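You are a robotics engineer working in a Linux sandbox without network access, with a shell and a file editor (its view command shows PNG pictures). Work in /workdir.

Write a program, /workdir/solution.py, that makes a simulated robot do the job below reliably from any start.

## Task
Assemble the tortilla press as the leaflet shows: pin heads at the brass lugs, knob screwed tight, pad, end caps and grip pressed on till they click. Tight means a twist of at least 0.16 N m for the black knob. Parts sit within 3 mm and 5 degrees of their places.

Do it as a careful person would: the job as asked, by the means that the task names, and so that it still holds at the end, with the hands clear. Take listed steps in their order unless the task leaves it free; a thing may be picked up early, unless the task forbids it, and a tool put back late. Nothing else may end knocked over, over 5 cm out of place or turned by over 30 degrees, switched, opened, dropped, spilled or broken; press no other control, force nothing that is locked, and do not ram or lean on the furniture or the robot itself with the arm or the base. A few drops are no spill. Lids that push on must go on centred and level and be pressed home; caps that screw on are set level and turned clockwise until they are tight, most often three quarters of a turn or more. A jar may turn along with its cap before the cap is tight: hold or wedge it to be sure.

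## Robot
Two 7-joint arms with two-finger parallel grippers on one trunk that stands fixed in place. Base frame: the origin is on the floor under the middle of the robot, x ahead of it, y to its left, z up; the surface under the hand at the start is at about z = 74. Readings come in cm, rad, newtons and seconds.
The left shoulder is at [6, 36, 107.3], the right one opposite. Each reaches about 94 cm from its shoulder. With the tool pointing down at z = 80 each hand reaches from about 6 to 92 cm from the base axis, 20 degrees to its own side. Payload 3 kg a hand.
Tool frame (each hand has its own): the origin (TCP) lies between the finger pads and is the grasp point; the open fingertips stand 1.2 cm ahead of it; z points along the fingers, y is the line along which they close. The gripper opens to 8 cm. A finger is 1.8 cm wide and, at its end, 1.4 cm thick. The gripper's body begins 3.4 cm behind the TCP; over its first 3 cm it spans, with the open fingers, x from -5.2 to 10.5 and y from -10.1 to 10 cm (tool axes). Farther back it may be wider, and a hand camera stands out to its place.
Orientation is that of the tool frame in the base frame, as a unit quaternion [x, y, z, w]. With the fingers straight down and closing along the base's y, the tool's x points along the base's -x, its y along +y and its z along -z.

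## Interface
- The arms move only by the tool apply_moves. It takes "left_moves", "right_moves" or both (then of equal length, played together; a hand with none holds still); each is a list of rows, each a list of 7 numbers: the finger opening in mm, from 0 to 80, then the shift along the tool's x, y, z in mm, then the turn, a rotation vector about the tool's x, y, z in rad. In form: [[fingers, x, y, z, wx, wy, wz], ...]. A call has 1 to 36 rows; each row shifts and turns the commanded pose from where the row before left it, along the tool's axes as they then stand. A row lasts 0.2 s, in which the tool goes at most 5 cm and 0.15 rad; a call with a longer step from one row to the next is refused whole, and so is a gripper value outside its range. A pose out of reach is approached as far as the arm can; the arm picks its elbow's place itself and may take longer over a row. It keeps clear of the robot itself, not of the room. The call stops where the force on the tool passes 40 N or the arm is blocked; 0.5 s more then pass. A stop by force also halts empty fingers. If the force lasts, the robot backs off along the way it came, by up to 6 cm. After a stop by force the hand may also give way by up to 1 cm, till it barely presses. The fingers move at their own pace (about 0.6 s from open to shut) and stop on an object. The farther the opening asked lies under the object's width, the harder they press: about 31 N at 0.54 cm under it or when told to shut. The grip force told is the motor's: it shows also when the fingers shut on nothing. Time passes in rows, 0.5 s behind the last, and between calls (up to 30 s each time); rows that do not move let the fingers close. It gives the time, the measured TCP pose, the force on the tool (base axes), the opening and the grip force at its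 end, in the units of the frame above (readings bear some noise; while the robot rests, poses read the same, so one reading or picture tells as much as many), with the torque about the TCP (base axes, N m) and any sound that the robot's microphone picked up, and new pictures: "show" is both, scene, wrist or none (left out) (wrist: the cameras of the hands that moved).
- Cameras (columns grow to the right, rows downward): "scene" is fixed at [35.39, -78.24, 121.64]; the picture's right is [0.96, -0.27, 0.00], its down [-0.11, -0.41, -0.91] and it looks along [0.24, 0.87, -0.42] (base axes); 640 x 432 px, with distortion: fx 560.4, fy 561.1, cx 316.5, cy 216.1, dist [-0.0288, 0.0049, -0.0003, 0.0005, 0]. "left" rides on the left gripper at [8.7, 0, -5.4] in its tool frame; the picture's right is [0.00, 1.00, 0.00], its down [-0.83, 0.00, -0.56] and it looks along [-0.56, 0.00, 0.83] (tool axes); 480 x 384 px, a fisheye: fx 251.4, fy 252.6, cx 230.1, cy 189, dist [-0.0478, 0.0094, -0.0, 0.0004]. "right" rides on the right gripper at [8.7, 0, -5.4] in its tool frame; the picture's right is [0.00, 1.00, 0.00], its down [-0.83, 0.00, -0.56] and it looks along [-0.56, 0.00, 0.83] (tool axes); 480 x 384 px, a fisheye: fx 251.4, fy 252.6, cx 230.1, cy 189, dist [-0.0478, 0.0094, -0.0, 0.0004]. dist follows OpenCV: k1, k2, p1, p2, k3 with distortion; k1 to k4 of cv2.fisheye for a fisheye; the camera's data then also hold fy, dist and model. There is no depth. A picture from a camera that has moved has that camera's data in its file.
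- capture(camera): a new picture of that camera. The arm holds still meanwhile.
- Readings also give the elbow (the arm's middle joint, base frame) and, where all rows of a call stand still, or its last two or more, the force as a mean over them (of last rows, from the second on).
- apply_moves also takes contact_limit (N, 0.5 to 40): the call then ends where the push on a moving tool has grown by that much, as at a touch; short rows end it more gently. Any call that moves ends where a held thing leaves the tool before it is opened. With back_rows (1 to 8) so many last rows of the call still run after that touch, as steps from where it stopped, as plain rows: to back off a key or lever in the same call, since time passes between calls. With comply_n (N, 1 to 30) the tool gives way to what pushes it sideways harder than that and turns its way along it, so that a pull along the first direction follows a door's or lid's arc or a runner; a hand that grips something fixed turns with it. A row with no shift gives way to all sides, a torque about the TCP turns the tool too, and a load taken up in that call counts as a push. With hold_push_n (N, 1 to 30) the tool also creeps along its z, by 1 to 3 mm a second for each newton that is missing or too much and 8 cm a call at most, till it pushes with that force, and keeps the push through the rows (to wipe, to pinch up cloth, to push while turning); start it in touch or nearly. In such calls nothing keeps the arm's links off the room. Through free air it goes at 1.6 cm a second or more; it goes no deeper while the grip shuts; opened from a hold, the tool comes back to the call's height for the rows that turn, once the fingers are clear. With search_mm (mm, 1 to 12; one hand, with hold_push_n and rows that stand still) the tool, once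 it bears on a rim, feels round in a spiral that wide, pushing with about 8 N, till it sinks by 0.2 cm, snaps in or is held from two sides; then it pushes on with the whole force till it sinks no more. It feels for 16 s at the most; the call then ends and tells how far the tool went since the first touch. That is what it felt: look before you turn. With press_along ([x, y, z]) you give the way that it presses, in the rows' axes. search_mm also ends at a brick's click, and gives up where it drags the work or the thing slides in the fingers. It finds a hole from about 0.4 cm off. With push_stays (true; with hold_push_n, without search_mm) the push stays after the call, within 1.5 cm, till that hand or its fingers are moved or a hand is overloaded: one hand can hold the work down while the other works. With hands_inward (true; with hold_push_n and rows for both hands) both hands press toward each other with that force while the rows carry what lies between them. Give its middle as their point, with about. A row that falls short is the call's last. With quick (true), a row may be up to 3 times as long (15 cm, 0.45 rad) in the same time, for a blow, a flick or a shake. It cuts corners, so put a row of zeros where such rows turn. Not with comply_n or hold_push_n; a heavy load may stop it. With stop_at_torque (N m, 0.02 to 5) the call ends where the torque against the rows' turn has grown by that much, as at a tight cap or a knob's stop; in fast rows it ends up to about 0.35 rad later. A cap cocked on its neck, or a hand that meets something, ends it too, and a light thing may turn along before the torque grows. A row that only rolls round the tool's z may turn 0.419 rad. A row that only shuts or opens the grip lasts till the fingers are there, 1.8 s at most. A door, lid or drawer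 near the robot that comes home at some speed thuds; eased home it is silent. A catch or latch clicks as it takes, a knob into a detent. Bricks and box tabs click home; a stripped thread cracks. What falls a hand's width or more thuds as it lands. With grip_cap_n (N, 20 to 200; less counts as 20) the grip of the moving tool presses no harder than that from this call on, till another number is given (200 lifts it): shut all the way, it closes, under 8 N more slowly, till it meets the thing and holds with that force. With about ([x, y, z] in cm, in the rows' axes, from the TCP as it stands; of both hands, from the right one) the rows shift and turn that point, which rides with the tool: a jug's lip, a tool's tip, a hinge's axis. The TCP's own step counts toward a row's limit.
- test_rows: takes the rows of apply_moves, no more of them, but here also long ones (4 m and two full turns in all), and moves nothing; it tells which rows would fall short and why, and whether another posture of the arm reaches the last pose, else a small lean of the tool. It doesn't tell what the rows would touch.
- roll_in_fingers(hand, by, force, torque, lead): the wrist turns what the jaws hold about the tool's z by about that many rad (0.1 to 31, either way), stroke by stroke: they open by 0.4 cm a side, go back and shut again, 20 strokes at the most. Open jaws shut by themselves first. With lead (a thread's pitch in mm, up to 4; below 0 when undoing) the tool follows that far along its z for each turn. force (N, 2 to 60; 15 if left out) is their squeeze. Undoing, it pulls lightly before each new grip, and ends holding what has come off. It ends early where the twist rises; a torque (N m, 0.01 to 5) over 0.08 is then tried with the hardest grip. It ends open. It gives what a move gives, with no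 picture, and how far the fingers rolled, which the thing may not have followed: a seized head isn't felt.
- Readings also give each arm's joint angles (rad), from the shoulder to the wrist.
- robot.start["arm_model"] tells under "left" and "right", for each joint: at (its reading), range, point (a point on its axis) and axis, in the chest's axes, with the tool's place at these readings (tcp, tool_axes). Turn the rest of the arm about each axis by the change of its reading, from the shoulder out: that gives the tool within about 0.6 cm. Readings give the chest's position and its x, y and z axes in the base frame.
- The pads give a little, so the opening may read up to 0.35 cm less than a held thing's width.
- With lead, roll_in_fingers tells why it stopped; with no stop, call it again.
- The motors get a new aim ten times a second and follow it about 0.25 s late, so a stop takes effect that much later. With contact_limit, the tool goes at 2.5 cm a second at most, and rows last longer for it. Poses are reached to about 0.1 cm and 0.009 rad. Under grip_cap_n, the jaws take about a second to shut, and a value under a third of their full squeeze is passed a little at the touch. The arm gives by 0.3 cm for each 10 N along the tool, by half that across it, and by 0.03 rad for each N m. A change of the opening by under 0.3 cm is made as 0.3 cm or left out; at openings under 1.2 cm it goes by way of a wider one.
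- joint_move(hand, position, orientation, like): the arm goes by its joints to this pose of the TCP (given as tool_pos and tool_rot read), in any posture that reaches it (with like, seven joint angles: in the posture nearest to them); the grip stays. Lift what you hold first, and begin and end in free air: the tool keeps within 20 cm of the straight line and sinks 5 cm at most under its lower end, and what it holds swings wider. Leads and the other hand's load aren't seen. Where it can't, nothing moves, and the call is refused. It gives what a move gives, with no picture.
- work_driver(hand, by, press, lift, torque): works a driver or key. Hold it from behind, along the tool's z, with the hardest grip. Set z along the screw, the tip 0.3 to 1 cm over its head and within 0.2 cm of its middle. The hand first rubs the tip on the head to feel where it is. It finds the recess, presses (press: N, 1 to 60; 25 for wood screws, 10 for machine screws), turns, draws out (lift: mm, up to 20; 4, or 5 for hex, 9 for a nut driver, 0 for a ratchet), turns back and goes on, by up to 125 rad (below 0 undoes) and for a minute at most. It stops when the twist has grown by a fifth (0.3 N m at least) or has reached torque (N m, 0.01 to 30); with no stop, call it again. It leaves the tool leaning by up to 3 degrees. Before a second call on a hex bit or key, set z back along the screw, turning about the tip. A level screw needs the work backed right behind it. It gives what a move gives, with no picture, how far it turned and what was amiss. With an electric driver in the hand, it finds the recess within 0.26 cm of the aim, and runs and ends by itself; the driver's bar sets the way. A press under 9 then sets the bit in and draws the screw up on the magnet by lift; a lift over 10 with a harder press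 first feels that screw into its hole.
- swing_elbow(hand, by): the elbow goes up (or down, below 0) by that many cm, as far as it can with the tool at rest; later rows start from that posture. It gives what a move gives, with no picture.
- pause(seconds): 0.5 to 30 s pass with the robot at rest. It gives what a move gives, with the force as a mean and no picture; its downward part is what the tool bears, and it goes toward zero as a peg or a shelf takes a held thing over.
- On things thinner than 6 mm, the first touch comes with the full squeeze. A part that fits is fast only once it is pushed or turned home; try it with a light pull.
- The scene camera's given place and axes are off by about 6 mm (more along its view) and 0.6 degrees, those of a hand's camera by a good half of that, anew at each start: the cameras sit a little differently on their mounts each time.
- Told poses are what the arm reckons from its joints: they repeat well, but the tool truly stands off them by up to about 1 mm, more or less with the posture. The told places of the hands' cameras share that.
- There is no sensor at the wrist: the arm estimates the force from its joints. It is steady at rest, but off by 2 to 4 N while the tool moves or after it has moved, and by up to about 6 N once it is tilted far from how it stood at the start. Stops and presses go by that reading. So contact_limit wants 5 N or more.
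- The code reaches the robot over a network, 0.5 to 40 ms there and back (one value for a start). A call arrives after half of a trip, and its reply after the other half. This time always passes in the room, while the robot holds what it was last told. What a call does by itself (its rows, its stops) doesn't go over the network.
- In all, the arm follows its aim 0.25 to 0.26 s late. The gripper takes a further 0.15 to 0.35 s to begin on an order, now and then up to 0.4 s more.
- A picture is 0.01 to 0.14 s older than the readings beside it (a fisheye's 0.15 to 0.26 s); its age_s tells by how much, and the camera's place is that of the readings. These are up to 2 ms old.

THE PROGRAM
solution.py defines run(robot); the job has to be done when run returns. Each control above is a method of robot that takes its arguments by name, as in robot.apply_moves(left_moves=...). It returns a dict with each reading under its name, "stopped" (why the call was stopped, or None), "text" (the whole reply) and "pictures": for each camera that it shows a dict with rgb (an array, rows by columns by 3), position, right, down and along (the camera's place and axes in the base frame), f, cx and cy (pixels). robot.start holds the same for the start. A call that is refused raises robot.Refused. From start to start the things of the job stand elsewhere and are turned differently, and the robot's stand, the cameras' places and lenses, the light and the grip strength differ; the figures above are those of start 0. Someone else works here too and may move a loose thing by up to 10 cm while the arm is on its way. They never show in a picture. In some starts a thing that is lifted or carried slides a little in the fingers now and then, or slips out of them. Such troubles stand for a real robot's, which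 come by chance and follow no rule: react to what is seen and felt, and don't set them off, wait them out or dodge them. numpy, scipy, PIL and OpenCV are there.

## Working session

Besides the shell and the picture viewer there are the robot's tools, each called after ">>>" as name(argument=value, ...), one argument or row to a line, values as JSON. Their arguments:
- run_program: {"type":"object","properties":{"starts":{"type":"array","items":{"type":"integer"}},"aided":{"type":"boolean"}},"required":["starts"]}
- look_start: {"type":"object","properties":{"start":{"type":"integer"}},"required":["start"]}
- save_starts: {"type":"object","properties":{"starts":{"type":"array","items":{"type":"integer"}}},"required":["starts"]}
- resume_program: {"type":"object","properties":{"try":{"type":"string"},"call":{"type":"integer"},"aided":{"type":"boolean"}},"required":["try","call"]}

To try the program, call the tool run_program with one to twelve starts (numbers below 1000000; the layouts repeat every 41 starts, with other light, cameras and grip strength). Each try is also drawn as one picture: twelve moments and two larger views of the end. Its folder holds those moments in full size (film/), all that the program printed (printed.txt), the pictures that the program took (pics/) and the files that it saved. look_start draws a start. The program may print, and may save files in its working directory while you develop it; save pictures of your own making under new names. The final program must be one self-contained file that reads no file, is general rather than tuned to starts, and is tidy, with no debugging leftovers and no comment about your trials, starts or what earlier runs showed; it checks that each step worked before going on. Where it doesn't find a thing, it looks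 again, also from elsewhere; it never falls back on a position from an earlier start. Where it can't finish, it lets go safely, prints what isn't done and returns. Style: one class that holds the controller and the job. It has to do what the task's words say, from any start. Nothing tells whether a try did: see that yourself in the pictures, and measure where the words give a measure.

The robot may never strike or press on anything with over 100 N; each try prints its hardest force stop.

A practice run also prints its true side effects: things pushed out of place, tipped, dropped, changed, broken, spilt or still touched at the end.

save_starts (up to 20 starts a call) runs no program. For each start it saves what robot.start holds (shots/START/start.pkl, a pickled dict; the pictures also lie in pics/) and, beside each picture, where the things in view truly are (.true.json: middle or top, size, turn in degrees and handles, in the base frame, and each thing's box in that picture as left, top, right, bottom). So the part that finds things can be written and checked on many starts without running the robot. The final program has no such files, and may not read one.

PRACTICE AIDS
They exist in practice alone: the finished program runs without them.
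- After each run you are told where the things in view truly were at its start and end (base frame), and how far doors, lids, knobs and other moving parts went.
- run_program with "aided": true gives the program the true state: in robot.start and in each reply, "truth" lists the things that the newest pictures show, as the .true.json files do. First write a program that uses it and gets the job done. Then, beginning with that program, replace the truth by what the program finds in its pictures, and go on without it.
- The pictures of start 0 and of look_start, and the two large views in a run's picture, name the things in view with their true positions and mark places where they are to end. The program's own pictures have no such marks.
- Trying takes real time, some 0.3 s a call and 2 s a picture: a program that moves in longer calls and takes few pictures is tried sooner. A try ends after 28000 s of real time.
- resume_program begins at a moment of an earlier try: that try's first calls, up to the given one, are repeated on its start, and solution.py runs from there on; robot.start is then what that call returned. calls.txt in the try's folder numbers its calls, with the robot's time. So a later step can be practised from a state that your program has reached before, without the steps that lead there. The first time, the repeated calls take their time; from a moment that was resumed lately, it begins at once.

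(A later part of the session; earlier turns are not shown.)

```bash
cd /workdir; cat src/c_planning.py; cat mk.sh; cat dev/tail.py
```

```text
# ---------------------------------------------------------------- reach and room

SIDE = {"left": 1, "right": -1}
OTHER = {"left": "right", "right": "left"}
SHOULDER = {hand: np.array([6.0, 36.0 * side, 107.3]) for hand, side in SIDE.items()}
PARK = {hand: shift(38, 36 * side, 103) @ DOWN for hand, side in SIDE.items()}
FLIPS = np.array([DOWN, turn(Z, 180) @ DOWN])
TOO_HARD = 10.0                          # the effort of a pose that can't be had


def arm_line(hand, tools):
    """From the shoulder to the wrist."""
    return tools[..., :3, 3] - 21 * tools[..., :3, 2] - SHOULDER[hand]


def bearing(hand, tools):
    line = arm_line(hand, tools)
    return np.degrees(np.arctan2(line[..., 1], line[..., 0]))


def wrist_roll(hand, tools):
    """The last joint's turn from the middle of its range."""
    return (heading(tools) - bearing(hand, tools) + 45 * SIDE[hand] + 180) % 360 - 180


def berth(hand, tools, others):
    """How far the other hand stays from this arm, seen from above; below 0 where they cross."""
    own, other = tools[..., :2, 3] - SHOULDER[hand][:2], others[..., :2, 3] - SHOULDER[hand][:2]
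    way = unit(own)
    aside = SIDE[hand] * (way[..., 1] * other[..., 0] - way[..., 0] * other[..., 1])
    beyond = ((other - own) * way).sum(-1)
    return np.where(beyond > 0, np.hypot(aside, beyond), aside)


def hand_balls(opening):
    """(x, y, z, radius) of balls that stand for the gripper, its camera, its fingers and the wrist."""
    return np.array([(0, y, -5.9, 2.5) for y in np.linspace(-7.6, 7.6, 5)] + [(-3, 0, -6.6, 2.4), (8.4, 0, -6.3, 2.4)]
                    + [(0, side * (opening / 2 + out), z, 1.1) for side in (-1, 1) for out, z in ((0.7, 0.1), (2.2, -2.2))]
                    + [(0, 0, -14, 5.5), (-8.8, 0, -21, 7)])


def price(*strains):
    """Turns strains, 0 at ease and 1 at a limit, into an effort."""
    strain = np.max(np.broadcast_arrays(0, *strains), axis=0)
    return np.where(strain > 1, TOO_HARD + 2 * strain, strain ** 2)


def effort(hand, tools, board, others=None):
    """How near tool poses come to the arm's limits, to the other arm and to the leaflet, which leans away
    behind the board."""
    others = PARK[OTHER[hand]] if others is None else others
    reach = norm(arm_line(hand, tools), axis=-1)
    between = np.minimum(berth(hand, tools, others), berth(OTHER[hand], others, tools))
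    balls = carry(inv(board) @ tools, hand_balls(0)[:7, :3])
    overhang = (balls[..., X] - 0.45 * balls[..., Z]).max(-1) - BOARD_HALF[X]
    roll = np.abs(wrist_roll(hand, tools))
    return price((reach - 72) / 7, (38 - reach) / 8, (roll - 120) / 32, roll / 600, (19 - between) / 5, (overhang + 2) / 2.5)


def within_reach(hand, tool):
    """A pose like this upright one that the arm takes with ease."""
    line = tool[:2, 3] - SHOULDER[hand][:2]
    tool = shift(*line * (np.clip(norm(line), 34, 75) / norm(line) - 1)) @ tool
    roll = wrist_roll(hand, tool)
    return tool @ turn(Z, roll - np.clip(roll, -145, 145))


def posts_at(posts, pose):
    """Posts in the parent frame of a pose; the pose may be tipped over."""
    tops = carry(pose, posts[:, [0, 1, 3]])[:, Z] + posts[:, 2] * norm(pose[Z, :2])
    return np.column_stack([carry(pose, posts[:, [0, 1, 3]] * [1, 1, 0.5])[:, :2], posts[:, 2], tops])


def crowding(tools, opening, posts):
    """The effort of keeping the hand clear of posts."""
    balls = hand_balls(opening)
    centres, gaps = carry(tools, balls[:, :3]), np.inf
    for x, y, radius, top in posts:
        aside = np.hypot(centres[..., X] - x, centres[..., Y] - y) - radius
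        gaps = np.minimum(gaps, np.maximum(aside, centres[..., Z] - top))
    return price((1.3 - (gaps - balls[:, 3]).min(-1)) / 1.0)


def elbow_room(own, poses, posts):
    """The least gap, seen from above, between a part's posts at these poses and other posts."""
    centres, gaps = carry(poses, own[:, :3] * [1, 1, 0]), np.inf
    for x, y, radius, _ in posts:
        gaps = np.minimum(gaps, np.hypot(centres[..., X] - x, centres[..., Y] - y) - radius)
    return (gaps - own[:, 2]).min(-1)


def inset(board, points):
    """How far points lie inside the board's edge."""
    return (BOARD_HALF - np.abs(carry(inv(board), points)[..., :2])).min(-1)


def taking(kind, poses, board, posts, frames=UPRIGHT):
    """The efforts [..., hand, grasp] of picking a part up at these poses. The posts are given in frames."""
    tools = poses[..., None, :, :] @ kind.grasps
    cramped = crowding(inv(frames)[..., None, :, :] @ tools, kind.width + 1.6, posts)
    return np.stack([effort(hand, tools, board) + cramped for hand in SIDE], -2)


def seating(step, presses, board):
    """The efforts [..., hand, grasp] of doing a step on the press at these poses."""
    ends = [presses[..., None, :, :] @ (step.seat @ shift(*-step.way * back) @ step.kind.grasps) for back in (0, step.entry + 1.5)]
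    efforts = []
    for hand in SIDE:
        efforts.append(np.maximum(*(effort(hand, tools, board) for tools in ends)))
        if step.name == "grip":
            stops = presses[..., None, :, :] @ (BACKSTOP @ FLIPS)
            efforts[-1] += effort(OTHER[hand], stops, board, ends[0][..., :1, :, :]).min(-1, keepdims=True)
    return np.stack(efforts, -2) + (0 if step.kind.even else np.array([0, 0.3]))


def pairing(kind, take, seat):
    """The efforts [..., hand, grasp] of taking a part and seating it with that same hold."""
    return take + (seat.min(-1, keepdims=True) if kind.even else seat)


def job_effort(presses, board, loose):
    """The effort of all steps with the base at these poses; a part may be put down on the way and taken anew."""
    own = np.vstack([KINDS["base"].posts] + [posts_at(step.kind.posts, step.seat) for step in STEPS if step.way[Z]])
    total, waiting = 0.0, list(loose)
    for step in STEPS:
        seat = seating(step, presses, board)
        part = next((part for part in waiting if part.name == step.name), None)
        if part is None:
            total += seat.min((-1, -2))
            continue
        waiting = [other for other in waiting if other is not part]
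        take = taking(step.kind, level(part.pose), board, own, presses)
        handover = 4.0 if step.name == "lid" else 1.2
        total += np.minimum(pairing(step.kind, take, seat).min((-1, -2)), take.min((-1, -2)) + seat.min((-1, -2)) + handover)
    return total


def plan_drag(press, board, loose, posts):
    """The best way to move the base, if any is worth it: a hand lifts one pair of lugs a little, swings the base
    about the far foot, pulls or pushes it along and swings it again. Gives the hand, its grasp and the poses."""
    angles, lengths, own = np.arange(7) * 15, np.arange(9) * 2.0, KINDS["base"].posts
    pulls = np.array([[shift(sign * length) for length in lengths] for sign in (1, -1)])
    least, plan = job_effort(press, board, loose), None
    for lug in (SHORT, TALL):
        foot = shift(-lug[X, 3])
        swings = np.array([[foot @ turn(Z, sign * angle) @ inv(foot) for angle in angles] for sign in (1, -1)])
        poses = press @ swings[:, :, None, None, None, None] @ pulls[:, :, None, None] @ swings
        _, first, _, pull, _, second = np.indices(poses.shape[:-2])
        footing, room = inset(board, (poses @ foot)[..., :3, 3]), elbow_room(own, poses, posts)
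        barred = (room < min(2.0, room.flat[0] - 0.1)) | (footing < np.where(first + second, 1.0, min(1.0, footing.flat[0])))
        standing = ~barred & (inset(board, carry(poses, [(-LUG, 0, 0), (LUG, 0, 0)])).min(-1) > 1.5)
        totals = np.full(barred.shape, np.inf)
        totals[standing] = job_effort(poses[standing], board, loose) + (2.5 + 0.08 * (first + pull + second))[standing]
        for hand, grasp in product(SIDE, shift(lug[X, 3], 0, min(lug[Z, 3], 6.0)) @ FLIPS):
            efforts = effort(hand, poses @ grasp, board) + TOO_HARD * barred
            worst = np.maximum(np.maximum(np.maximum.accumulate(efforts[:, :, :1, :1, :1, :1], 1),
                                          np.maximum.accumulate(efforts[..., :1, :1], 3)), np.maximum.accumulate(efforts, 5))
            costs = np.where(worst < TOO_HARD, totals + worst, np.inf)
            if costs.min() < least:
                a, i, b, j, c, k = np.unravel_index(costs.argmin(), costs.shape)
                least, plan = costs.min(), (hand, grasp, [*poses[a, :i, 0, 0, 0, 0], *poses[a, i, b, :j, 0, 0],
                                                          *poses[a, i, b, j, c, :k + 1]])
    return plan
#!/bin/bash
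# ./mk.sh        -> clean solution.py ;  ./mk.sh dev [tail] -> with recorder ; always refreshes dev/sol.py for offline use
cd /workdir
cat src/*.py > dev/sol.py
if [ "$1" = dev ]; then cat dev/sol.py dev/tail.py ${2:+dev/$2.py} > solution.py; elif [ "$1" = clean ]; then cp dev/sol.py solution.py; fi


# ================= DEV RECORDER (never part of the final file) =================
import pickle, re, time, traceback, functools
np.set_printoptions(precision=2, suppress=True, linewidth=200)
_LOG = open('log.txt', 'w'); _S = SimpleNamespace(n=0, depth=0, truth=None, job=None, calls=0, views=0, t0=time.time())
def log(*a): print(' ' * _S.depth + ' '.join(str(x) for x in a), file=_LOG, flush=True)
_NAMES = {'press': 'press base', 'base': 'press base', 'lid': 'press lid', 'lever': 'press lever', 'grip': 'wooden grip', 'knob': 'black knob', 'pad': 'white pad', 'pin': 'steel pin', 'cap': 'black end cap'}
def _err(name, pose):
    ts = [t for t in (_S.truth or []) if t['name'] == _NAMES.get(name)]
    if not ts: return 'no truth'
    c = carry(pose, KINDS['base' if name == 'press' else name].shape.centre - ((0, 0, .6) if name in ('press', 'base') else 0))
    t = min(ts, key=lambda t: norm(c - t['centre']))
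    return 'err %s dyaw %.1f tilt %s' % (c - t['centre'], (np.degrees(np.arctan2(pose[1, 0], pose[0, 0])) - t['yaw'] + 90) % 360 - 180, t['tilt'])
class _Robot:
    def __init__(s, r): s.r = r; s.start = r.start; s.Refused = r.Refused; _S.truth = r.start.get('truth')
    def __getattr__(s, name):
        def call(**kw):
            rep = getattr(s.r, name)(**kw); _S.calls += 1
            if rep.get('pictures'): _S.truth = rep.get('truth')
            hand = kw.get('hand') or ('left' if 'left_moves' in kw else 'right')
            notes = [l[:150] for l in rep['text'].split('\n') if l.strip() and not re.match(r'(left_|right_|clock|chest|left joints|right joints|stops so|hardest|picture|truth)', l)]
            opts = {k: v for k, v in kw.items() if not k.endswith('moves') and k not in ('show', 'hand')}
            if notes or opts:
                log('.%d' % _S.calls, hand[0], name[:5], opts, 'at', np.array(rep[hand + '_tool_pos']), 'F', rep[hand + '_contact_force'], 'op', rep[hand + '_opening'], *notes)
            return rep
        return call
def _wrap(name):
    f = getattr(PressAssembly, name)
    @functools.wraps(f)
    def g(self, *a, **k):
        what = [getattr(x, 'name', x) for x in a if isinstance(x, str) or hasattr(x, 'name')]
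        log('>', name, *what, '@%d' % _S.calls); _S.depth += 1
        try: return f(self, *a, **k)
        except RuntimeError as e:
            if not getattr(e, 'told', 0): log('!! SETBACK', e); e.told = 1
            raise
        finally: _S.depth -= 1
    setattr(PressAssembly, name, g)
for _n in 'survey calibrate locate place_base do_step pick put_down move_aside tip_over line_up lower push_on slide_in press_grip inspect click_cap screw_knob recover straighten nudge push_pin'.split():
    if hasattr(PressAssembly, _n): _wrap(_n)
def _after(name):
    def deco(h):
        f = getattr(PressAssembly, name)
        def g(self, *a, **k):
            r = f(self, *a, **k); h(self, r, *a, **k); return r
        setattr(PressAssembly, name, g)
    return deco
@_after('view')
def _(self, v, hand):
    _S.views += 1; v.name = 'v%03d' % _S.views; p = dict(self.reading['pictures'][hand]); p['rgb'] = cv2.imencode('.png', p['rgb'])[1]
    state = dict(board=self.board, press=self.press and self.press.pose, fitted=[(q.name, q.place) for q in self.fitted], loose=[(q.name, q.pose) for q in self.loose],
                 held=self.held and (self.held.part.name, self.held.hand, self.held.hold), mount=self.mount[hand], hand=hand)
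    pickle.dump(dict(pic=p, truth=_S.truth, read={k: x for k, x in self.reading.items() if k not in ('pictures', 'truth')}, state=state), open(v.name + '.pkl', 'wb'))
_refine = refine
def refine(*a, **k): _S.fit = _refine(*a, **k); return _S.fit
def _share(views, shape, pose, others=()): return '%s share %.2f' % ([v.name for v in views], judge(views, shape, pose, others).share)
@_after('track')
def _(self, r, part, views): log('track', part.name, _share(views, part.kind.shape, part.pose, self.bodies(part)), _err(part.name, part.pose))
@_after('measure')
def _(self, r, part, views, *a): log('measure', part.name, [v.name for v in views], 'share %.2f' % _S.fit.share, 'misfit', self.misfit(part) * np.repeat([1, 57.3], 3), _err(part.name, self.press.pose @ part.place))
@_after('sense_hold')
def _(self, r, v): log('hold', _share([v], self.held.part.kind.shape, self.tool(v.hand) @ self.held.hold), min((untwist(self.held.hold @ g) * np.repeat([1, 57.3], 3) for g in self.held.part.kind.grasps), key=norm), _err(self.held.part.name, self.tool(v.hand) @ self.held.hold))
@_after('find')
def _(self, r, kind, views, *a, **k):
    name = next((n for n in KINDS if KINDS[n] is kind), 'press')
    log('find', name, views[-1].name, *['| share %.2f at %s h %.0f up %.2f %s' % (f.share, f.pose[:3, 3], heading(f.pose), f.pose[2, 2], _err(name, f.pose)) for f in r])
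@_after('calibrate')
def _(self, r, hand): log('mount', untwist(self.mount[hand]) * np.repeat([1, 57.3], 3), _err('press', self.press.pose))
@_after('home_in')
def _(self, r, hand, goal): log('home_in', hand[0], untwist(inv(goal) @ self.tool(hand)) * np.repeat([1, 57.3], 3))
@_after('short_by')
def _(self, r, step): log('short_by %.2f' % r)
@_after('set_fingers')
def _(self, r, hand, op): log('fingers', hand[0], '%.1f' % op, r)
def dev_run(job): job.run()
def run(robot):
    job = PressAssembly(_Robot(robot))
    try: dev_run(job)
    except Exception: log(traceback.format_exc()); print(traceback.format_exc()[-700:])
    log('calls', _S.calls, 'views', _S.views, 'clock', job.reading['clock'], 'real %.0f' % (time.time() - _S.t0))
    print('setbacks:', [l.strip()[11:] for l in open('log.txt') if '!! SETBACK' in l])
```

```bash
cd /workdir; sed -n 1,340p src/d_job.py
```

```text
# ---------------------------------------------------------------- the robot at work

class PressAssembly:
    """Moves the arms, keeps track of the parts and does the job."""

    def __init__(self, robot):
        self.robot, self.reading = robot, robot.start
        self.aim = {hand: self.tool(hand) for hand in SIDE}
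        self.fingers = dict.fromkeys(SIDE, 8.0)
        self.mount = dict.fromkeys(SIDE, UPRIGHT)
        self.board = self.press = self.held = None
        self.loose, self.fitted, self.cradles = [], [], []

    # ------------------------------------------------------------ moving

    def tool(self, hand):
        turned = Rotation.from_quat(self.reading[f"{hand}_tool_rot"]).as_rotvec()
        return twist(np.r_[self.reading[f"{hand}_tool_pos"], turned])

    def opening(self, hand):
        return self.reading[f"{hand}_opening"]

    def drive(self, hand, path, pace=4.5, **options):
        """Moves the tool through poses, at most pace cm a row. Tells whether it ended at a touch."""
        poses = [self.aim[hand]]
        for goal in path:
            start, way = poses[-1], untwist(inv(poses[-1]) @ goal)
            count = int(max(norm(way[:3]) / pace, norm(way[3:]) / 0.12)) + 1
            poses += [start @ twist(way * (k + 1) / count) for k in range(count)]
        for first in range(0, len(poses) - 1, 36):
            part = poses[first:first + 37]
            rows = [np.r_[self.fingers[hand], untwist(inv(a) @ b)] * np.repeat([10, 1], [4, 3]) for a, b in zip(part, part[1:])]
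            self.reading = self.robot.apply_moves(**{f"{hand}_moves": np.round(rows, 6).tolist()}, **options)
            lag, stop = untwist(inv(part[-1]) @ self.tool(hand)), self.reading["stopped"]
            on_aim = not stop and norm(lag[:3]) < 0.15 and norm(lag[3:]) < 0.01
            self.aim[hand] = part[-1] @ twist(0.3 * lag) if on_aim else self.tool(hand)
            if "left the tool" in self.reading["text"]:
                self.lose_hold()
                raise RuntimeError("a part slipped out of the fingers")
            if "out of reach" in self.reading["text"] or (stop and not options):
                raise RuntimeError(f"the {hand} arm was held up")
            if stop:
                return True
        return False

    def set_fingers(self, hand, opening):
        self.fingers[hand] = min(opening, 8.0)
        self.drive(hand, [self.aim[hand]] * 2)
        return self.opening(hand)

    def home_in(self, hand, goal):
        """Works off what friction in the joints leaves of a move."""
        self.drive(hand, [goal], 1.0)
        for _ in range(4):
            if norm((self.tool(hand) - goal)[:3, 3]) > 0.07:
                self.aim[hand] = self.tool(hand)
                self.drive(hand, [goal])

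    def travel(self, hand, goal, alone=True):
        """Goes to a pose over the top of all things, turning the wrist the way that stays in its range."""
        if alone and apart(self.aim[OTHER[hand]], PARK[OTHER[hand]]) > 2:
            self.park(OTHER[hand])
        start = self.aim[hand]
        load = carry(self.held.hold, self.held.part.kind.shape.corners) if self.held and self.held.hand == hand else [(0, 0, 1.5)]
        height = BOARD + 9.6 + max(-(load @ pose[Z, :3]).min() for pose in (start, goal))
        ends = [np.r_[pose[:2, 3], max(pose[Z, 3], height)] for pose in (start, goal)]
        swing = wrist_roll(hand, goal) + bearing(hand, goal) - wrist_roll(hand, start) - bearing(hand, start)
        tilts = [turn(Z, -heading(pose)) @ shift(*-pose[:3, 3]) @ pose for pose in (start, goal)]
        path = []
        for share in np.linspace(0, 1, 2 + int(max(norm(ends[1] - ends[0]) / 12, abs(swing) / 19))):
            place = ends[0] + share * (ends[1] - ends[0])
            line = place[:2] - SHOULDER[hand][:2]
            place[:2] += line * max(0, 31 / norm(line) - 1)
            path.append(shift(*place) @ turn(Z, heading(start) + share * swing)
                        @ tilts[0] @ twist(share * untwist(inv(tilts[0]) @ tilts[1])))
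        self.drive(hand, [*path, goal], 3.0 if self.held else 4.5)

    def park(self, hand):
        """Takes a hand out of the way and brings its elbow back up."""
        self.travel(hand, PARK[hand], alone=False)
        if abs(self.reading[f"{hand}_joint angles"][2]) > 0.3:
            self.reading = self.robot.joint_move(hand=hand, position=PARK[hand][:3, 3].tolist(), orientation=[0, 1, 0, 0],
                                                 like=[0, -0.6, 0, 2.7, 0, 1.0, 0])
            self.aim[hand] = self.tool(hand)

    def rise(self, hand, by=4.0):
        self.drive(hand, [shift(z=by) @ self.aim[hand]], 1.2)

    def easiest(self, tools, opening, hands=SIDE):
        """The hand, and that of the tool poses, which is the least trouble."""
        efforts = np.array([effort(hand, tools, self.board) for hand in hands]) + crowding(tools, opening, self.posts())
        which, index = np.unravel_index(efforts.argmin(), efforts.shape)
        return list(hands)[which], index

    # ------------------------------------------------------------ looking

    def bodies(self, but=None):
        """The shapes and poses of the known things that aren't in a hand."""
        return [(part.kind.shape, part.pose) for part in [self.press, *self.loose] if part and part is not but]

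    def posts(self, *but):
        parts = [part for part in [self.press, *self.loose] if all(part is not other for other in but)]
        return np.vstack([posts_at(part.kind.posts, part.pose) for part in parts] + self.cradles)

    def view(self, hand):
        fingers = [(finger_shape(self.opening(hand)), self.tool(hand))]
        return make_view(self.reading["pictures"][hand], self.mount[hand], fingers, hand)

    def look(self, hand):
        """A picture with the arm at rest. It also tells how a held part now sits in the fingers."""
        self.drive(hand, [self.aim[hand]] * 3, show="wrist")
        view = self.view(hand)
        if self.held and self.held.hand == hand:
            self.sense_hold(view)
            view.screens.append((self.held.part.kind.shape, self.tool(hand) @ self.held.hold))
        return view

    def look_from(self, hand, tool):
        if not self.held:
            self.fingers[hand] = 8.0
        self.travel(hand, within_reach(hand, tool))
        return self.look(hand)

    def look_around(self, pose, height):
        """Two pictures of a place, along and against its x axis."""
        hand = "left" if pose[Y, 3] > 0 else "right"
        return [self.look_from(hand, shift(z=height) @ level(pose) @ flip) for flip in FLIPS[::-1]]

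    def sense_hold(self, view):
        tool, shape = self.tool(view.hand), self.held.part.kind.shape
        guesses = [tool @ turn(Y, pitch) @ self.held.hold for pitch in range(-12, 13, 3)]
        slid = search([view], shape, guesses, lattice(0.9, 0.15, tool[:3, [X, Z]].T))
        same, *moved = (refine([view], shape, pose, HELD, tool) for pose in (tool @ self.held.hold, *slid[:2]))
        best = max(moved, key=lambda fit: fit.share)
        best = best if best.share > max(1.3 * same.share, SEEN) else same
        if best.share > 0.25:
            self.held.hold = inv(tool) @ best.pose

    def find(self, kind, views, frame, half, count=1, but=None):
        """Up to count fits of a kind of part within half of a frame on the board, the surest first."""
        others, fits = self.bodies(but), []
        frame = shift(z=BOARD - frame[Z, 3] + min(carry(kind.rests[0], kind.shape.centre)[Z], 2.4)) @ frame
        for strength, point in spots(views, kind, frame, half, 0.25 if kind.shape.radius < 8 else 0.45, others)[:count + 2]:
            showing = sorted((view for view in views if in_frame(view, project(view, UPRIGHT, point))),
                             key=lambda view: norm(view.camera[:3, 3] - point))
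            if strength > 0.4 and showing:
                nearest = [view for view in showing if view.hand == showing[0].hand][:2]
                fit = settle(nearest, kind, point, BOARD if inset(self.board, point) > 0 else TABLE, others)
                fits += [(fit.share * min(strength, 1.3), fit)] * bool(fit.share > SEEN)
        return [fit for _, fit in sorted(fits, key=lambda pair: -pair[0])[:count]]

    def survey(self, views=()):
        """Finds the press and the parts still to be fitted; while any is missing it looks from more places."""
        views, wanted = list(views), [step.name for step in STEPS[len(self.fitted):]]
        kinds = {"press": self.press_kind(), **{name: kind for name, kind in KINDS.items() if name in wanted}}
        for ahead, yaw in ((-10, 0), (2, 0), (-4, 80), (-4, -80)):
            views += [self.look_from(hand, self.board @ shift(ahead, aside, 19) @ turn(Z, yaw) @ DOWN)
                      for hand, aside in (("left", 3), ("left", 29), ("right", -22))]
            self.press, self.loose = None, []
            for name in sorted(kinds, key=lambda name: -np.prod(kinds[name].outline)):
                for fit in self.find(kinds[name], views, self.board, BOARD_HALF + 8, max(wanted.count(name), 1)):
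                    part = SimpleNamespace(name=name, kind=kinds[name], pose=fit.pose)
                    self.press, self.loose = (part, self.loose) if name == "press" else (self.press, [*self.loose, part])
            if self.press and len(self.loose) == len(wanted):
                break
        if not self.press:
            raise RuntimeError("the base is nowhere to be seen")

    def track(self, part, views):
        """Refits a part that is about where it was."""
        shape, others = part.kind.shape, self.bodies(part)
        turned = [shift(*part.pose[:3, 3]) @ turn(Z, yaw) @ shift(*-part.pose[:3, 3]) @ part.pose for yaw in (0, -3, 3)]
        fits = [refine(views, shape, pose, LYING, others=others)
                for pose in (part.pose, search(views, shape, turned, lattice(1.2, 0.2), others)[0])]
        fit = max(fits, key=lambda fit: fit.evidence)
        if fit.share < SEEN:
            raise RuntimeError(f"the {part.name} isn't where it was")
        part.pose = fit.pose

    def locate(self, part):
        """Takes a close look at a loose part, following it if it has been moved."""
        for _ in range(3):
            middle = shift(*carry(part.pose, part.kind.shape.centre)) @ shift(*-part.pose[:3, 3]) @ part.pose
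            views = self.look_around(middle, BOARD + 10 + part.kind.shape.radius / 2 - middle[Z, 3])
            fits = self.find(part.kind, views, level(middle), (14, 14), but=part)
            if not fits:
                break
            part.pose = fits[0].pose
            if norm(carry(part.pose, part.kind.shape.centre)[:2] - middle[:2, 3]) < 2.5:
                return
        self.survey()
        raise RuntimeError(f"the {part.name} had to be searched for")

    def find_board(self):
        """Finds the board in the first pictures, or else from higher up."""
        kind, views = KINDS["board"], [self.view(hand) for hand in SIDE]
        for ahead in (42, 58, None):
            fits = [settle(views, kind, point, BOARD) for _, point in spots(views, kind, shift(60, 0, BOARD), (40, 70), 1.0)[:2]]
            fit = max(fits, key=lambda fit: fit.evidence)
            if fit.share > SEEN:
                self.board = shift(*fit.pose[:2, 3], BOARD) @ turn(Z, (heading(fit.pose) + 90) % 180 - 90)
                return views
            if ahead:
                views += [self.look_from(hand, shift(ahead, 18 * side, 106) @ DOWN) for hand, side in SIDE.items()]
        raise RuntimeError("the board is nowhere to be seen")

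    def calibrate(self, hand):
        """Finds how a camera truly sits on its hand, from pictures of the base from four sides."""
        over = shift(*self.press.pose[:3, 3]) @ turn(Z, bearing(hand, self.press.pose @ DOWN) - 45 * SIDE[hand])
        self.mount[hand] = UPRIGHT
        views = [self.look_from(hand, over @ shift(z=height) @ turn(Z, roll) @ DOWN)
                 for roll, height in ((135, 13), (45, 18), (-45, 13), (-135, 18))]

        def base(values):
            return self.press.pose @ twist([*values[:2], 0, 0, 0, values[2]])

        def place(values, k):
            slip = shift(*values[9 + 3 * k:12 + 3 * k])
            return views[k].camera @ inv(twist(values[3:9])) @ inv(views[k].camera) @ slip @ base(values)
        spread = [1, 1, 0.1] + [0.3] * 3 + [0.006] * 3 + [0.03] * 12
        values = adjust(views, self.press.kind.shape, place, spread, reaches=(14, 12, 10, 8, 6, 5, 4, 3, 2, 2))
        if min(judge([view], self.press.kind.shape, place(values, k)).share for k, view in enumerate(views)) < SEEN:
            self.survey()
            raise RuntimeError("the base moved while the camera was measured")
        self.mount[hand], self.press.pose = twist(values[3:9]), base(values)

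    # ------------------------------------------------------------ the press so far

    def press_kind(self):
        """The base with all that is fitted to it, as one kind of part."""
        parts = [(KINDS["base"], UPRIGHT)] + [(part.kind, part.place) for part in self.fitted]
        shape = make_shape([carry(place, solid) for of, place in parts for solid in of.shape.solids], KINDS["base"].shape.rings)
        posts = np.vstack([posts_at(of.posts, place) for of, place in parts])
        return kind(shape, RED if self.fitted else STEEL, (16, 16), posts, [(0, 0, 0)])

    def seat(self, step):
        """Where a step's part belongs, given how its host now lies."""
        host = next((part for part in self.fitted if part.name == step.host), None)
        return self.press.pose @ (host.place @ inv(host.step.seat) if host else UPRIGHT) @ step.seat

    def track_press(self, views):
        """Refits the press, and then singly the base and those parts that have play."""
        self.track(self.press, views)
        if self.fitted:
            others = [(part.kind.shape, self.press.pose @ part.place) for part in self.fitted]
            places = [self.press.pose @ part.place for part in self.fitted]
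            self.press.pose = refine(views, KINDS["base"].shape, self.press.pose, FITTED, others=others).pose
            for part in self.fitted:
                if part.name in ("lid", "lever"):
                    self.measure(part, views)

    def measure(self, part, views, along=0.0):
        """Refits a fitted part, which may be off by along cm in the way that it went in. Tells whether it was seen."""
        pose, shape = self.press.pose @ part.place, part.kind.shape
        others = [(KINDS["base"].shape, self.press.pose)] + [
            (other.kind.shape, self.press.pose @ other.place) for other in self.fitted if other is not part]
        if along:
            pose = search(views, shape, [pose], np.outer(np.arange(-along, along, 0.1), pose[:3, :3] @ part.step.way), others)[0]
        fit = refine(views, shape, pose, FITTED, pose, others)
        if fit.share > 0.25:
            moved = inv(self.press.pose) @ fit.pose @ inv(part.place)
            for other in self.fitted:
                if other is part or other.step.host == part.name:
                    other.place = moved @ other.place
            self.press.kind = self.press_kind()
        return fit.share > 0.25

    def misfit(self, part):
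        """A fitted part's shift and turn from its seat, in its own axes."""
        return untwist(inv(self.seat(part.step)) @ self.press.pose @ part.place)

    # ------------------------------------------------------------ handling

    def grasp(self, hand, part, grasp, width):
        """Takes hold of a part after a last look at it."""
        self.fingers[hand] = min(width + 2.0, 8.0)
        self.travel(hand, part.pose @ grasp @ shift(z=-7.5))
        self.track(part, [self.look(hand)])
        self.close_on(hand, part.pose @ grasp, width)
        slack = untwist(inv(self.tool(hand)) @ part.pose @ grasp) * [1, 0, 1, 0, 1, 0]
        return twist(slack) @ inv(grasp)

    def close_on(self, hand, tool, width):
        self.drive(hand, [tool @ shift(z=-4.5)])
        if self.drive(hand, [tool], 0.5, contact_limit=9) and norm((self.tool(hand) - tool)[:3, 3]) > 0.4:
            raise RuntimeError("the fingers met something on the way down")
        if abs(self.set_fingers(hand, 0) - width) > 0.35:
            raise RuntimeError("the fingers didn't close on the part")

    def pick(self, hand, part, kind, index):
        hold = self.grasp(hand, part, kind.grasps[index], kind.width)
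        self.held = SimpleNamespace(part=part, hand=hand, hold=hold)
        self.loose = [other for other in self.loose if other is not part]
        self.rise(hand)

    def lose_hold(self):
        """Notes that the held part is loose again, about where the hand is."""
        if self.held:
            self.held.part.pose = self.tool(self.held.hand) @ self.held.hold
            self.loose.insert(0, self.held.part)
            self.held = None

    def let_go(self, hand):
        self.lose_hold()
        self.set_fingers(hand, self.opening(hand) + 0.7)
        self.rise(hand)

    def put_down(self, pose):
        """Sets the held part down on the board, turned as in pose."""
        hand, held = self.held.hand, self.held
        pose = shift(z=BOARD - carry(pose, held.part.kind.shape.corners)[:, Z].min()) @ pose
        self.travel(hand, shift(z=3) @ pose @ inv(held.hold))
        self.look(hand)
        self.drive(hand, [shift(z=-0.3) @ pose @ inv(held.hold)], 0.2, contact_limit=6)
        self.let_go(hand)

    def free_places(self, part):
        """Poses of a part all over the board, and the effort that crowding and distance add to each."""
        lying = shift(z=-carry(part.pose, part.kind.shape.corners)[:, Z].min()) @ shift(*-part.pose[:2, 3]) @ part.pose
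        frames = np.array([self.board @ shift(u, v) for u in range(-14, 13, 2) for v in range(-34, 35, 2)])
        frames = (frames[:, None] @ np.array([turn(Z, yaw) for yaw in range(0, 360, 20)])).reshape(-1, 4, 4)
        own = posts_at(part.kind.posts, lying)
        room = elbow_room(own, frames, self.posts(part))
        edge = (inset(self.board, carry(frames, own[:, :3] * [1, 1, 0])) - own[:, 2]).min(-1)
        efforts = price((4 - room) / 2.5, (4 - edge) / 3.5) + norm(frames[:, :2, 3] - part.pose[:2, 3], axis=1) / 100
        return (frames @ lying)[efforts < TOO_HARD], efforts[efforts < TOO_HARD]

    def move_aside(self, part, kind, sequel):
        """Carries a part to the free place from which the sequel, a function of its pose, is easiest."""
        places, efforts = self.free_places(part)
        carrying = taking(kind, part.pose, self.board, self.posts(part)) + taking(kind, places, self.board, self.posts(part))
        totals = carrying + (efforts + sequel(places))[:, None, None]
        if not totals.size or totals.min() > TOO_HARD:
            raise RuntimeError(f"no hand can take the {part.name} where it lies")
        place, which, index = np.unravel_index(totals.argmin(), totals.shape)
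        self.pick(list(SIDE)[which], part, kind, index)
        self.put_down(places[place])
```

```bash
cd /workdir; sed -n 341,800p src/d_job.py
```

```text
    def tip_over(self, part):
        """Gives a part that lies wrong a quarter turn: the hand takes it leaning one way and sets it down leaning
        the other. It first brings it to a place where its top faces the arm."""
        top = part.pose[:3, Z if part.pose[Z, Z] > -0.7 else Y]
        frame = shift(*carry(part.pose, part.kind.shape.centre)) @ turn(Z, np.degrees(np.arctan2(top[Y], top[X])))
        corners = carry(inv(frame) @ part.pose, part.kind.shape.corners)
        hub = inv(part.pose) @ frame @ shift(0.3, 0, max(corners[:, Z].min() + 1.7, corners[:, Z].max() - 1.6))
        leans = hub @ np.array([turn(Y, 45), turn(Y, -27)]) @ DOWN
        upright, leaning = (SimpleNamespace(grasps=grasps, width=np.ptp(corners[:, Y])) for grasps in (hub @ FLIPS, leans))

        def tipping(poses):
            facing = np.stack([np.abs(wrist_roll(hand, poses @ hub @ DOWN) - 45 * side + 160 * side) for hand, side in SIDE.items()], -1)
            return taking(leaning, poses, self.board, self.posts(part)).sum(-1) + price(facing / 35)
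        if inset(self.board, frame[:3, 3]) < 3 or tipping(part.pose).min() > 3:
            self.move_aside(part, upright, lambda poses: tipping(poses).min(-1))
        else:
            self.pick(list(SIDE)[tipping(part.pose).argmin()], part, leaning, 0)
            self.put_down(part.pose @ leans[1] @ inv(leans[0]))

    def take(self, step):
        """Ends holding a step's part in a way that lets the hand fit it."""
        kind = step.kind
        for _ in range(7):
            if all(part.name != step.name for part in self.loose):
                self.survey()
            part = next((part for part in self.loose if part.name == step.name), None)
            if part is None:
                raise RuntimeError(f"the {step.name} is nowhere to be seen")
            self.locate(part)
            seat = seating(step, self.press.pose, self.board)

            def direct(poses):
                return pairing(kind, taking(kind, poses, self.board, self.posts(part)), seat)
            if part.pose[Z, Z] < 0.9:
                self.tip_over(part)
            elif direct(part.pose).min() > TOO_HARD:
                self.move_aside(part, kind, lambda poses: direct(poses).min((-1, -2)))
            else:
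                which, index = np.unravel_index(direct(part.pose).argmin(), seat.shape)
                self.pick(list(SIDE)[which], part, kind, index)
                if kind.even:
                    self.held.hold = self.held.hold @ kind.grasps[index] @ inv(kind.grasps[seat[which].argmin()])
                return
        raise RuntimeError(f"the {step.name} can't be brought into a fit position")

    def place_base(self):
        """Drags the base to where both arms can reach all of its joints."""
        for _ in range(4):
            plan = plan_drag(self.press.pose, self.board, self.loose, self.posts(self.press))
            if plan is None:
                return
            hand, grasp, poses = plan
            before = self.press.pose
            self.grasp(hand, self.press, grasp, 2 * LUG_SIDE)
            poses = [self.press.pose @ inv(before) @ pose for pose in poses]
            lifts = [0.9 if inset(self.board, carry(pose, (-grasp[X, 3], 0, 0))) > 0 else 0.25 for pose in poses]
            path = [shift(z=lift) @ pose @ grasp for lift, pose in zip(lifts, poses)]
            snagged = self.drive(hand, path, 0.8, contact_limit=25)
            self.drive(hand, [shift(z=poses[0][Z, 3] + grasp[Z, 3] - self.aim[hand][Z, 3]) @ self.aim[hand]], 0.3)
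            self.press.pose = level(self.tool(hand) @ inv(grasp))
            self.let_go(hand)
            self.locate(self.press)
            if snagged:
                self.survey()

    # ------------------------------------------------------------ fitting

    def seat_tool(self, step, back):
        """The tool's pose that puts the held part back cm short of its seat."""
        return self.seat(step) @ shift(*-step.way * back) @ inv(self.held.hold)

    def short_by(self, step):
        return -(inv(self.seat(step)) @ self.tool(self.held.hand) @ self.held.hold)[:3, 3] @ step.way

    def line_up(self, step):
        """Brings the held part before its joint, looking at both from above and from close by."""
        hand, views = self.held.hand, []
        if step.name == "lid":
            self.travel(hand, self.seat_tool(step, 7))
            self.look(hand)
        else:
            over = level(self.seat_tool(step, 0) @ DOWN)
            over[:3, 3] = carry(self.press.pose @ step.joint, (0, 0, 0))
            over[Z, 3] = max(over[Z, 3] + 8, BOARD + 12.5)
            sides = [within_reach(hand, over @ shift(y=aside) @ DOWN) for aside in (-5, 5)]
            views.append(self.look_from(hand, min(sides, key=lambda tool: apart(tool, self.press.pose) - 2 * apart(tool, over))))
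            self.track_press(views)
            self.travel(hand, shift(z=3.5) @ self.seat_tool(step, step.entry + 1.2))
        if self.drive(hand, [self.seat_tool(step, step.entry + 1.2)], 0.5, contact_limit=9):
            raise RuntimeError(f"the {step.name} met something on its way")
        views.append(self.look(hand))
        if step.name != "lid":
            self.track_press(views)

    def lower(self, step):
        """Lowers the lid or the lever between its lugs, swaying it so that it finds the gap."""
        hand = self.held.hand
        self.home_in(hand, self.seat_tool(step, step.entry + 0.3))
        backs = np.linspace(step.entry + 0.2, step.entry - 0.6, 33)
        self.drive(hand, [self.seat_tool(step, back) @ shift(y=0.22 * np.sin(k * np.pi / 4)) for k, back in enumerate(backs)])
        self.drive(hand, [self.seat_tool(step, -0.5)], 0.12, contact_limit=7)

    def push_on(self, step):
        """Presses the pad onto the rib, or the knob onto its stud, feeling for the way in."""
        hand = self.held.hand
        self.home_in(hand, self.seat_tool(step, step.entry + 0.25))
        self.drive(hand, [self.aim[hand]] * 3, hold_push_n=28 if step.name == "pad" else 8, search_mm=3)

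    def slide_in(self, step):
        """Pushes a pin, a cap or the grip along its axis, in stages, watching that the press stays put."""
        hand = self.held.hand
        self.home_in(hand, self.seat_tool(step, step.entry + 0.3))
        for back in [*np.arange(step.entry - 1.0, 0.8, -1.5), -0.1]:
            touched = self.drive(hand, [self.seat_tool(step, back)], 0.12, contact_limit=6)
            if touched:
                return
            self.look(hand)

    def fit(self, step):
        """Puts the held part on its seat; backs off if it doesn't get there."""
        self.line_up(step)
        {"lid": self.lower, "lever": self.lower, "pad": self.push_on, "knob": self.push_on}.get(step.name, self.slide_in)(step)
        hand, part = self.held.hand, self.held.part
        if step.name == "grip" and self.short_by(step) < step.entry - 1:
            self.press_grip(step)
        elif self.short_by(step) > 0.4:
            self.drive(hand, [self.seat_tool(step, step.entry + 1.2)], 0.4)
            raise RuntimeError(f"the {step.name} didn't go in")
        self.held, part.step, part.place = None, step, inv(self.press.pose) @ self.seat(step)
        self.fitted.append(part)
        self.press.kind = self.press_kind()
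        self.let_go(hand)

    def press_grip(self, step):
        """Presses the grip home while the other hand backs the press."""
        hand = self.held.hand
        helper, stops = OTHER[hand], self.press.pose @ BACKSTOP @ FLIPS
        stop = stops[effort(helper, stops, self.board, self.tool(hand)).argmin()]
        clear = shift(*self.press.pose[:3, X] * 0.7) @ stop
        self.fingers[helper] = 1.5
        self.travel(helper, shift(z=4) @ clear, alone=False)
        self.drive(helper, [clear, stop], 0.3, contact_limit=7)
        self.drive(hand, [self.seat_tool(step, -1.5)], 0.06, contact_limit=30)
        self.drive(helper, [clear, shift(z=5) @ clear], 1.0)

    def inspect(self, part):
        """Looks at the press around a fitted part and refits both."""
        views = self.look_around(self.press.pose @ part.step.joint @ turn(Z, 90), BOARD + 14 - (self.press.pose @ part.step.joint)[Z, 3])
        self.track_press(views)
        return self.measure(part, views, 1.5)

    def click_cap(self):
        """Squeezes the pin's head and the cap together between the fingers."""
        pin, cap = self.fitted[-2:]
        tools = self.press.pose @ cap.step.joint @ shift(0, 0.585, 0.25) @ FLIPS
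        hand, index = self.easiest(tools, 8.0)
        views = [self.look_from(hand, tools[index] @ shift(z=-7.5))]
        self.track_press(views)
        self.measure(pin, views, 1.0), self.measure(cap, views, 1.0)
        ends = carry(pin.place, (-1.1, 0, 0))[Y], carry(cap.place, (-0.9, 0, 0))[Y]
        tool = self.press.pose @ cap.step.joint @ shift(0, np.mean(ends), 0.25) @ FLIPS[index]
        self.home_in(hand, tool @ shift(z=-2.3))
        if self.drive(hand, [tool], 0.15, contact_limit=6):
            raise RuntimeError("a finger landed on the pin's head or on the cap")
        if abs(self.set_fingers(hand, 0) - 7.35) > 0.2:
            raise RuntimeError("the cap didn't click")
        self.let_go(hand)

    def screw_knob(self):
        """Rolls the knob down its stud until the twist shows that it is tight."""
        knob = self.fitted[-1]
        tools = self.press.pose @ knob.place @ knob.kind.grasps
        hand, index = self.easiest(tools, 4.8)
        self.fingers[hand], tool = 4.8, tools[index]
        self.travel(hand, tool @ shift(z=-4))
        self.drive(hand, [tool], 0.5, contact_limit=9)
        for _ in range(9):
            self.reading = self.robot.roll_in_fingers(hand=hand, by=9, force=20, torque=0.25, lead=1)
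            self.aim[hand], self.fingers[hand] = self.tool(hand), self.opening(hand)
            if "rose to the torque" in self.reading["text"]:
                self.rise(hand)
                return
            self.drive(hand, [shift(z=(self.tool(hand) - tool)[Z, 3]) @ tool])
        raise RuntimeError("the knob doesn't get tight")

    def secure(self, step):
        part = self.fitted[-1]
        self.inspect(part)
        if step.name == "cap":
            self.click_cap()
        if step.name == "knob":
            self.screw_knob()
            self.inspect(part)

    def do_step(self, step):
        if len(self.fitted) <= next(k for k, other in enumerate(STEPS) if other is step):
            if not self.held:
                self.take(step)
            self.fit(step)
        self.secure(step)

    # ------------------------------------------------------------ the job

    def recover(self):
        """After a setback: frees the hands that hold nothing and lifts both clear."""
        for hand in SIDE:
            if self.held and self.held.hand == hand and self.opening(hand) < 0.8:
                self.lose_hold()
            if not (self.held and self.held.hand == hand) and self.fingers[hand] == 0:
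                self.set_fingers(hand, self.opening(hand) + 1.0)
            if self.aim[hand][Z, 3] < BOARD + 10:
                self.rise(hand)

    def persist(self, action, *arguments, tries=6):
        for left in reversed(range(tries)):
            try:
                return action(*arguments)
            except RuntimeError:
                self.recover()
                if not left:
                    raise

    def run(self):
        try:
            self.persist(self.survey, self.find_board())
            self.cradles = [posts_at(CRADLE, part.pose) for part in self.loose if part.name == "pin"]
            self.persist(self.place_base)
            for hand in ("right", "left"):
                self.persist(self.calibrate, hand)
            for step in STEPS:
                self.persist(self.do_step, step)
            print("The press is assembled.")
        except RuntimeError as setback:
            print(f"Not finished, as {setback}.")
        for hand in SIDE:
            self.park(hand)


def run(robot):
    PressAssembly(robot).run()
```

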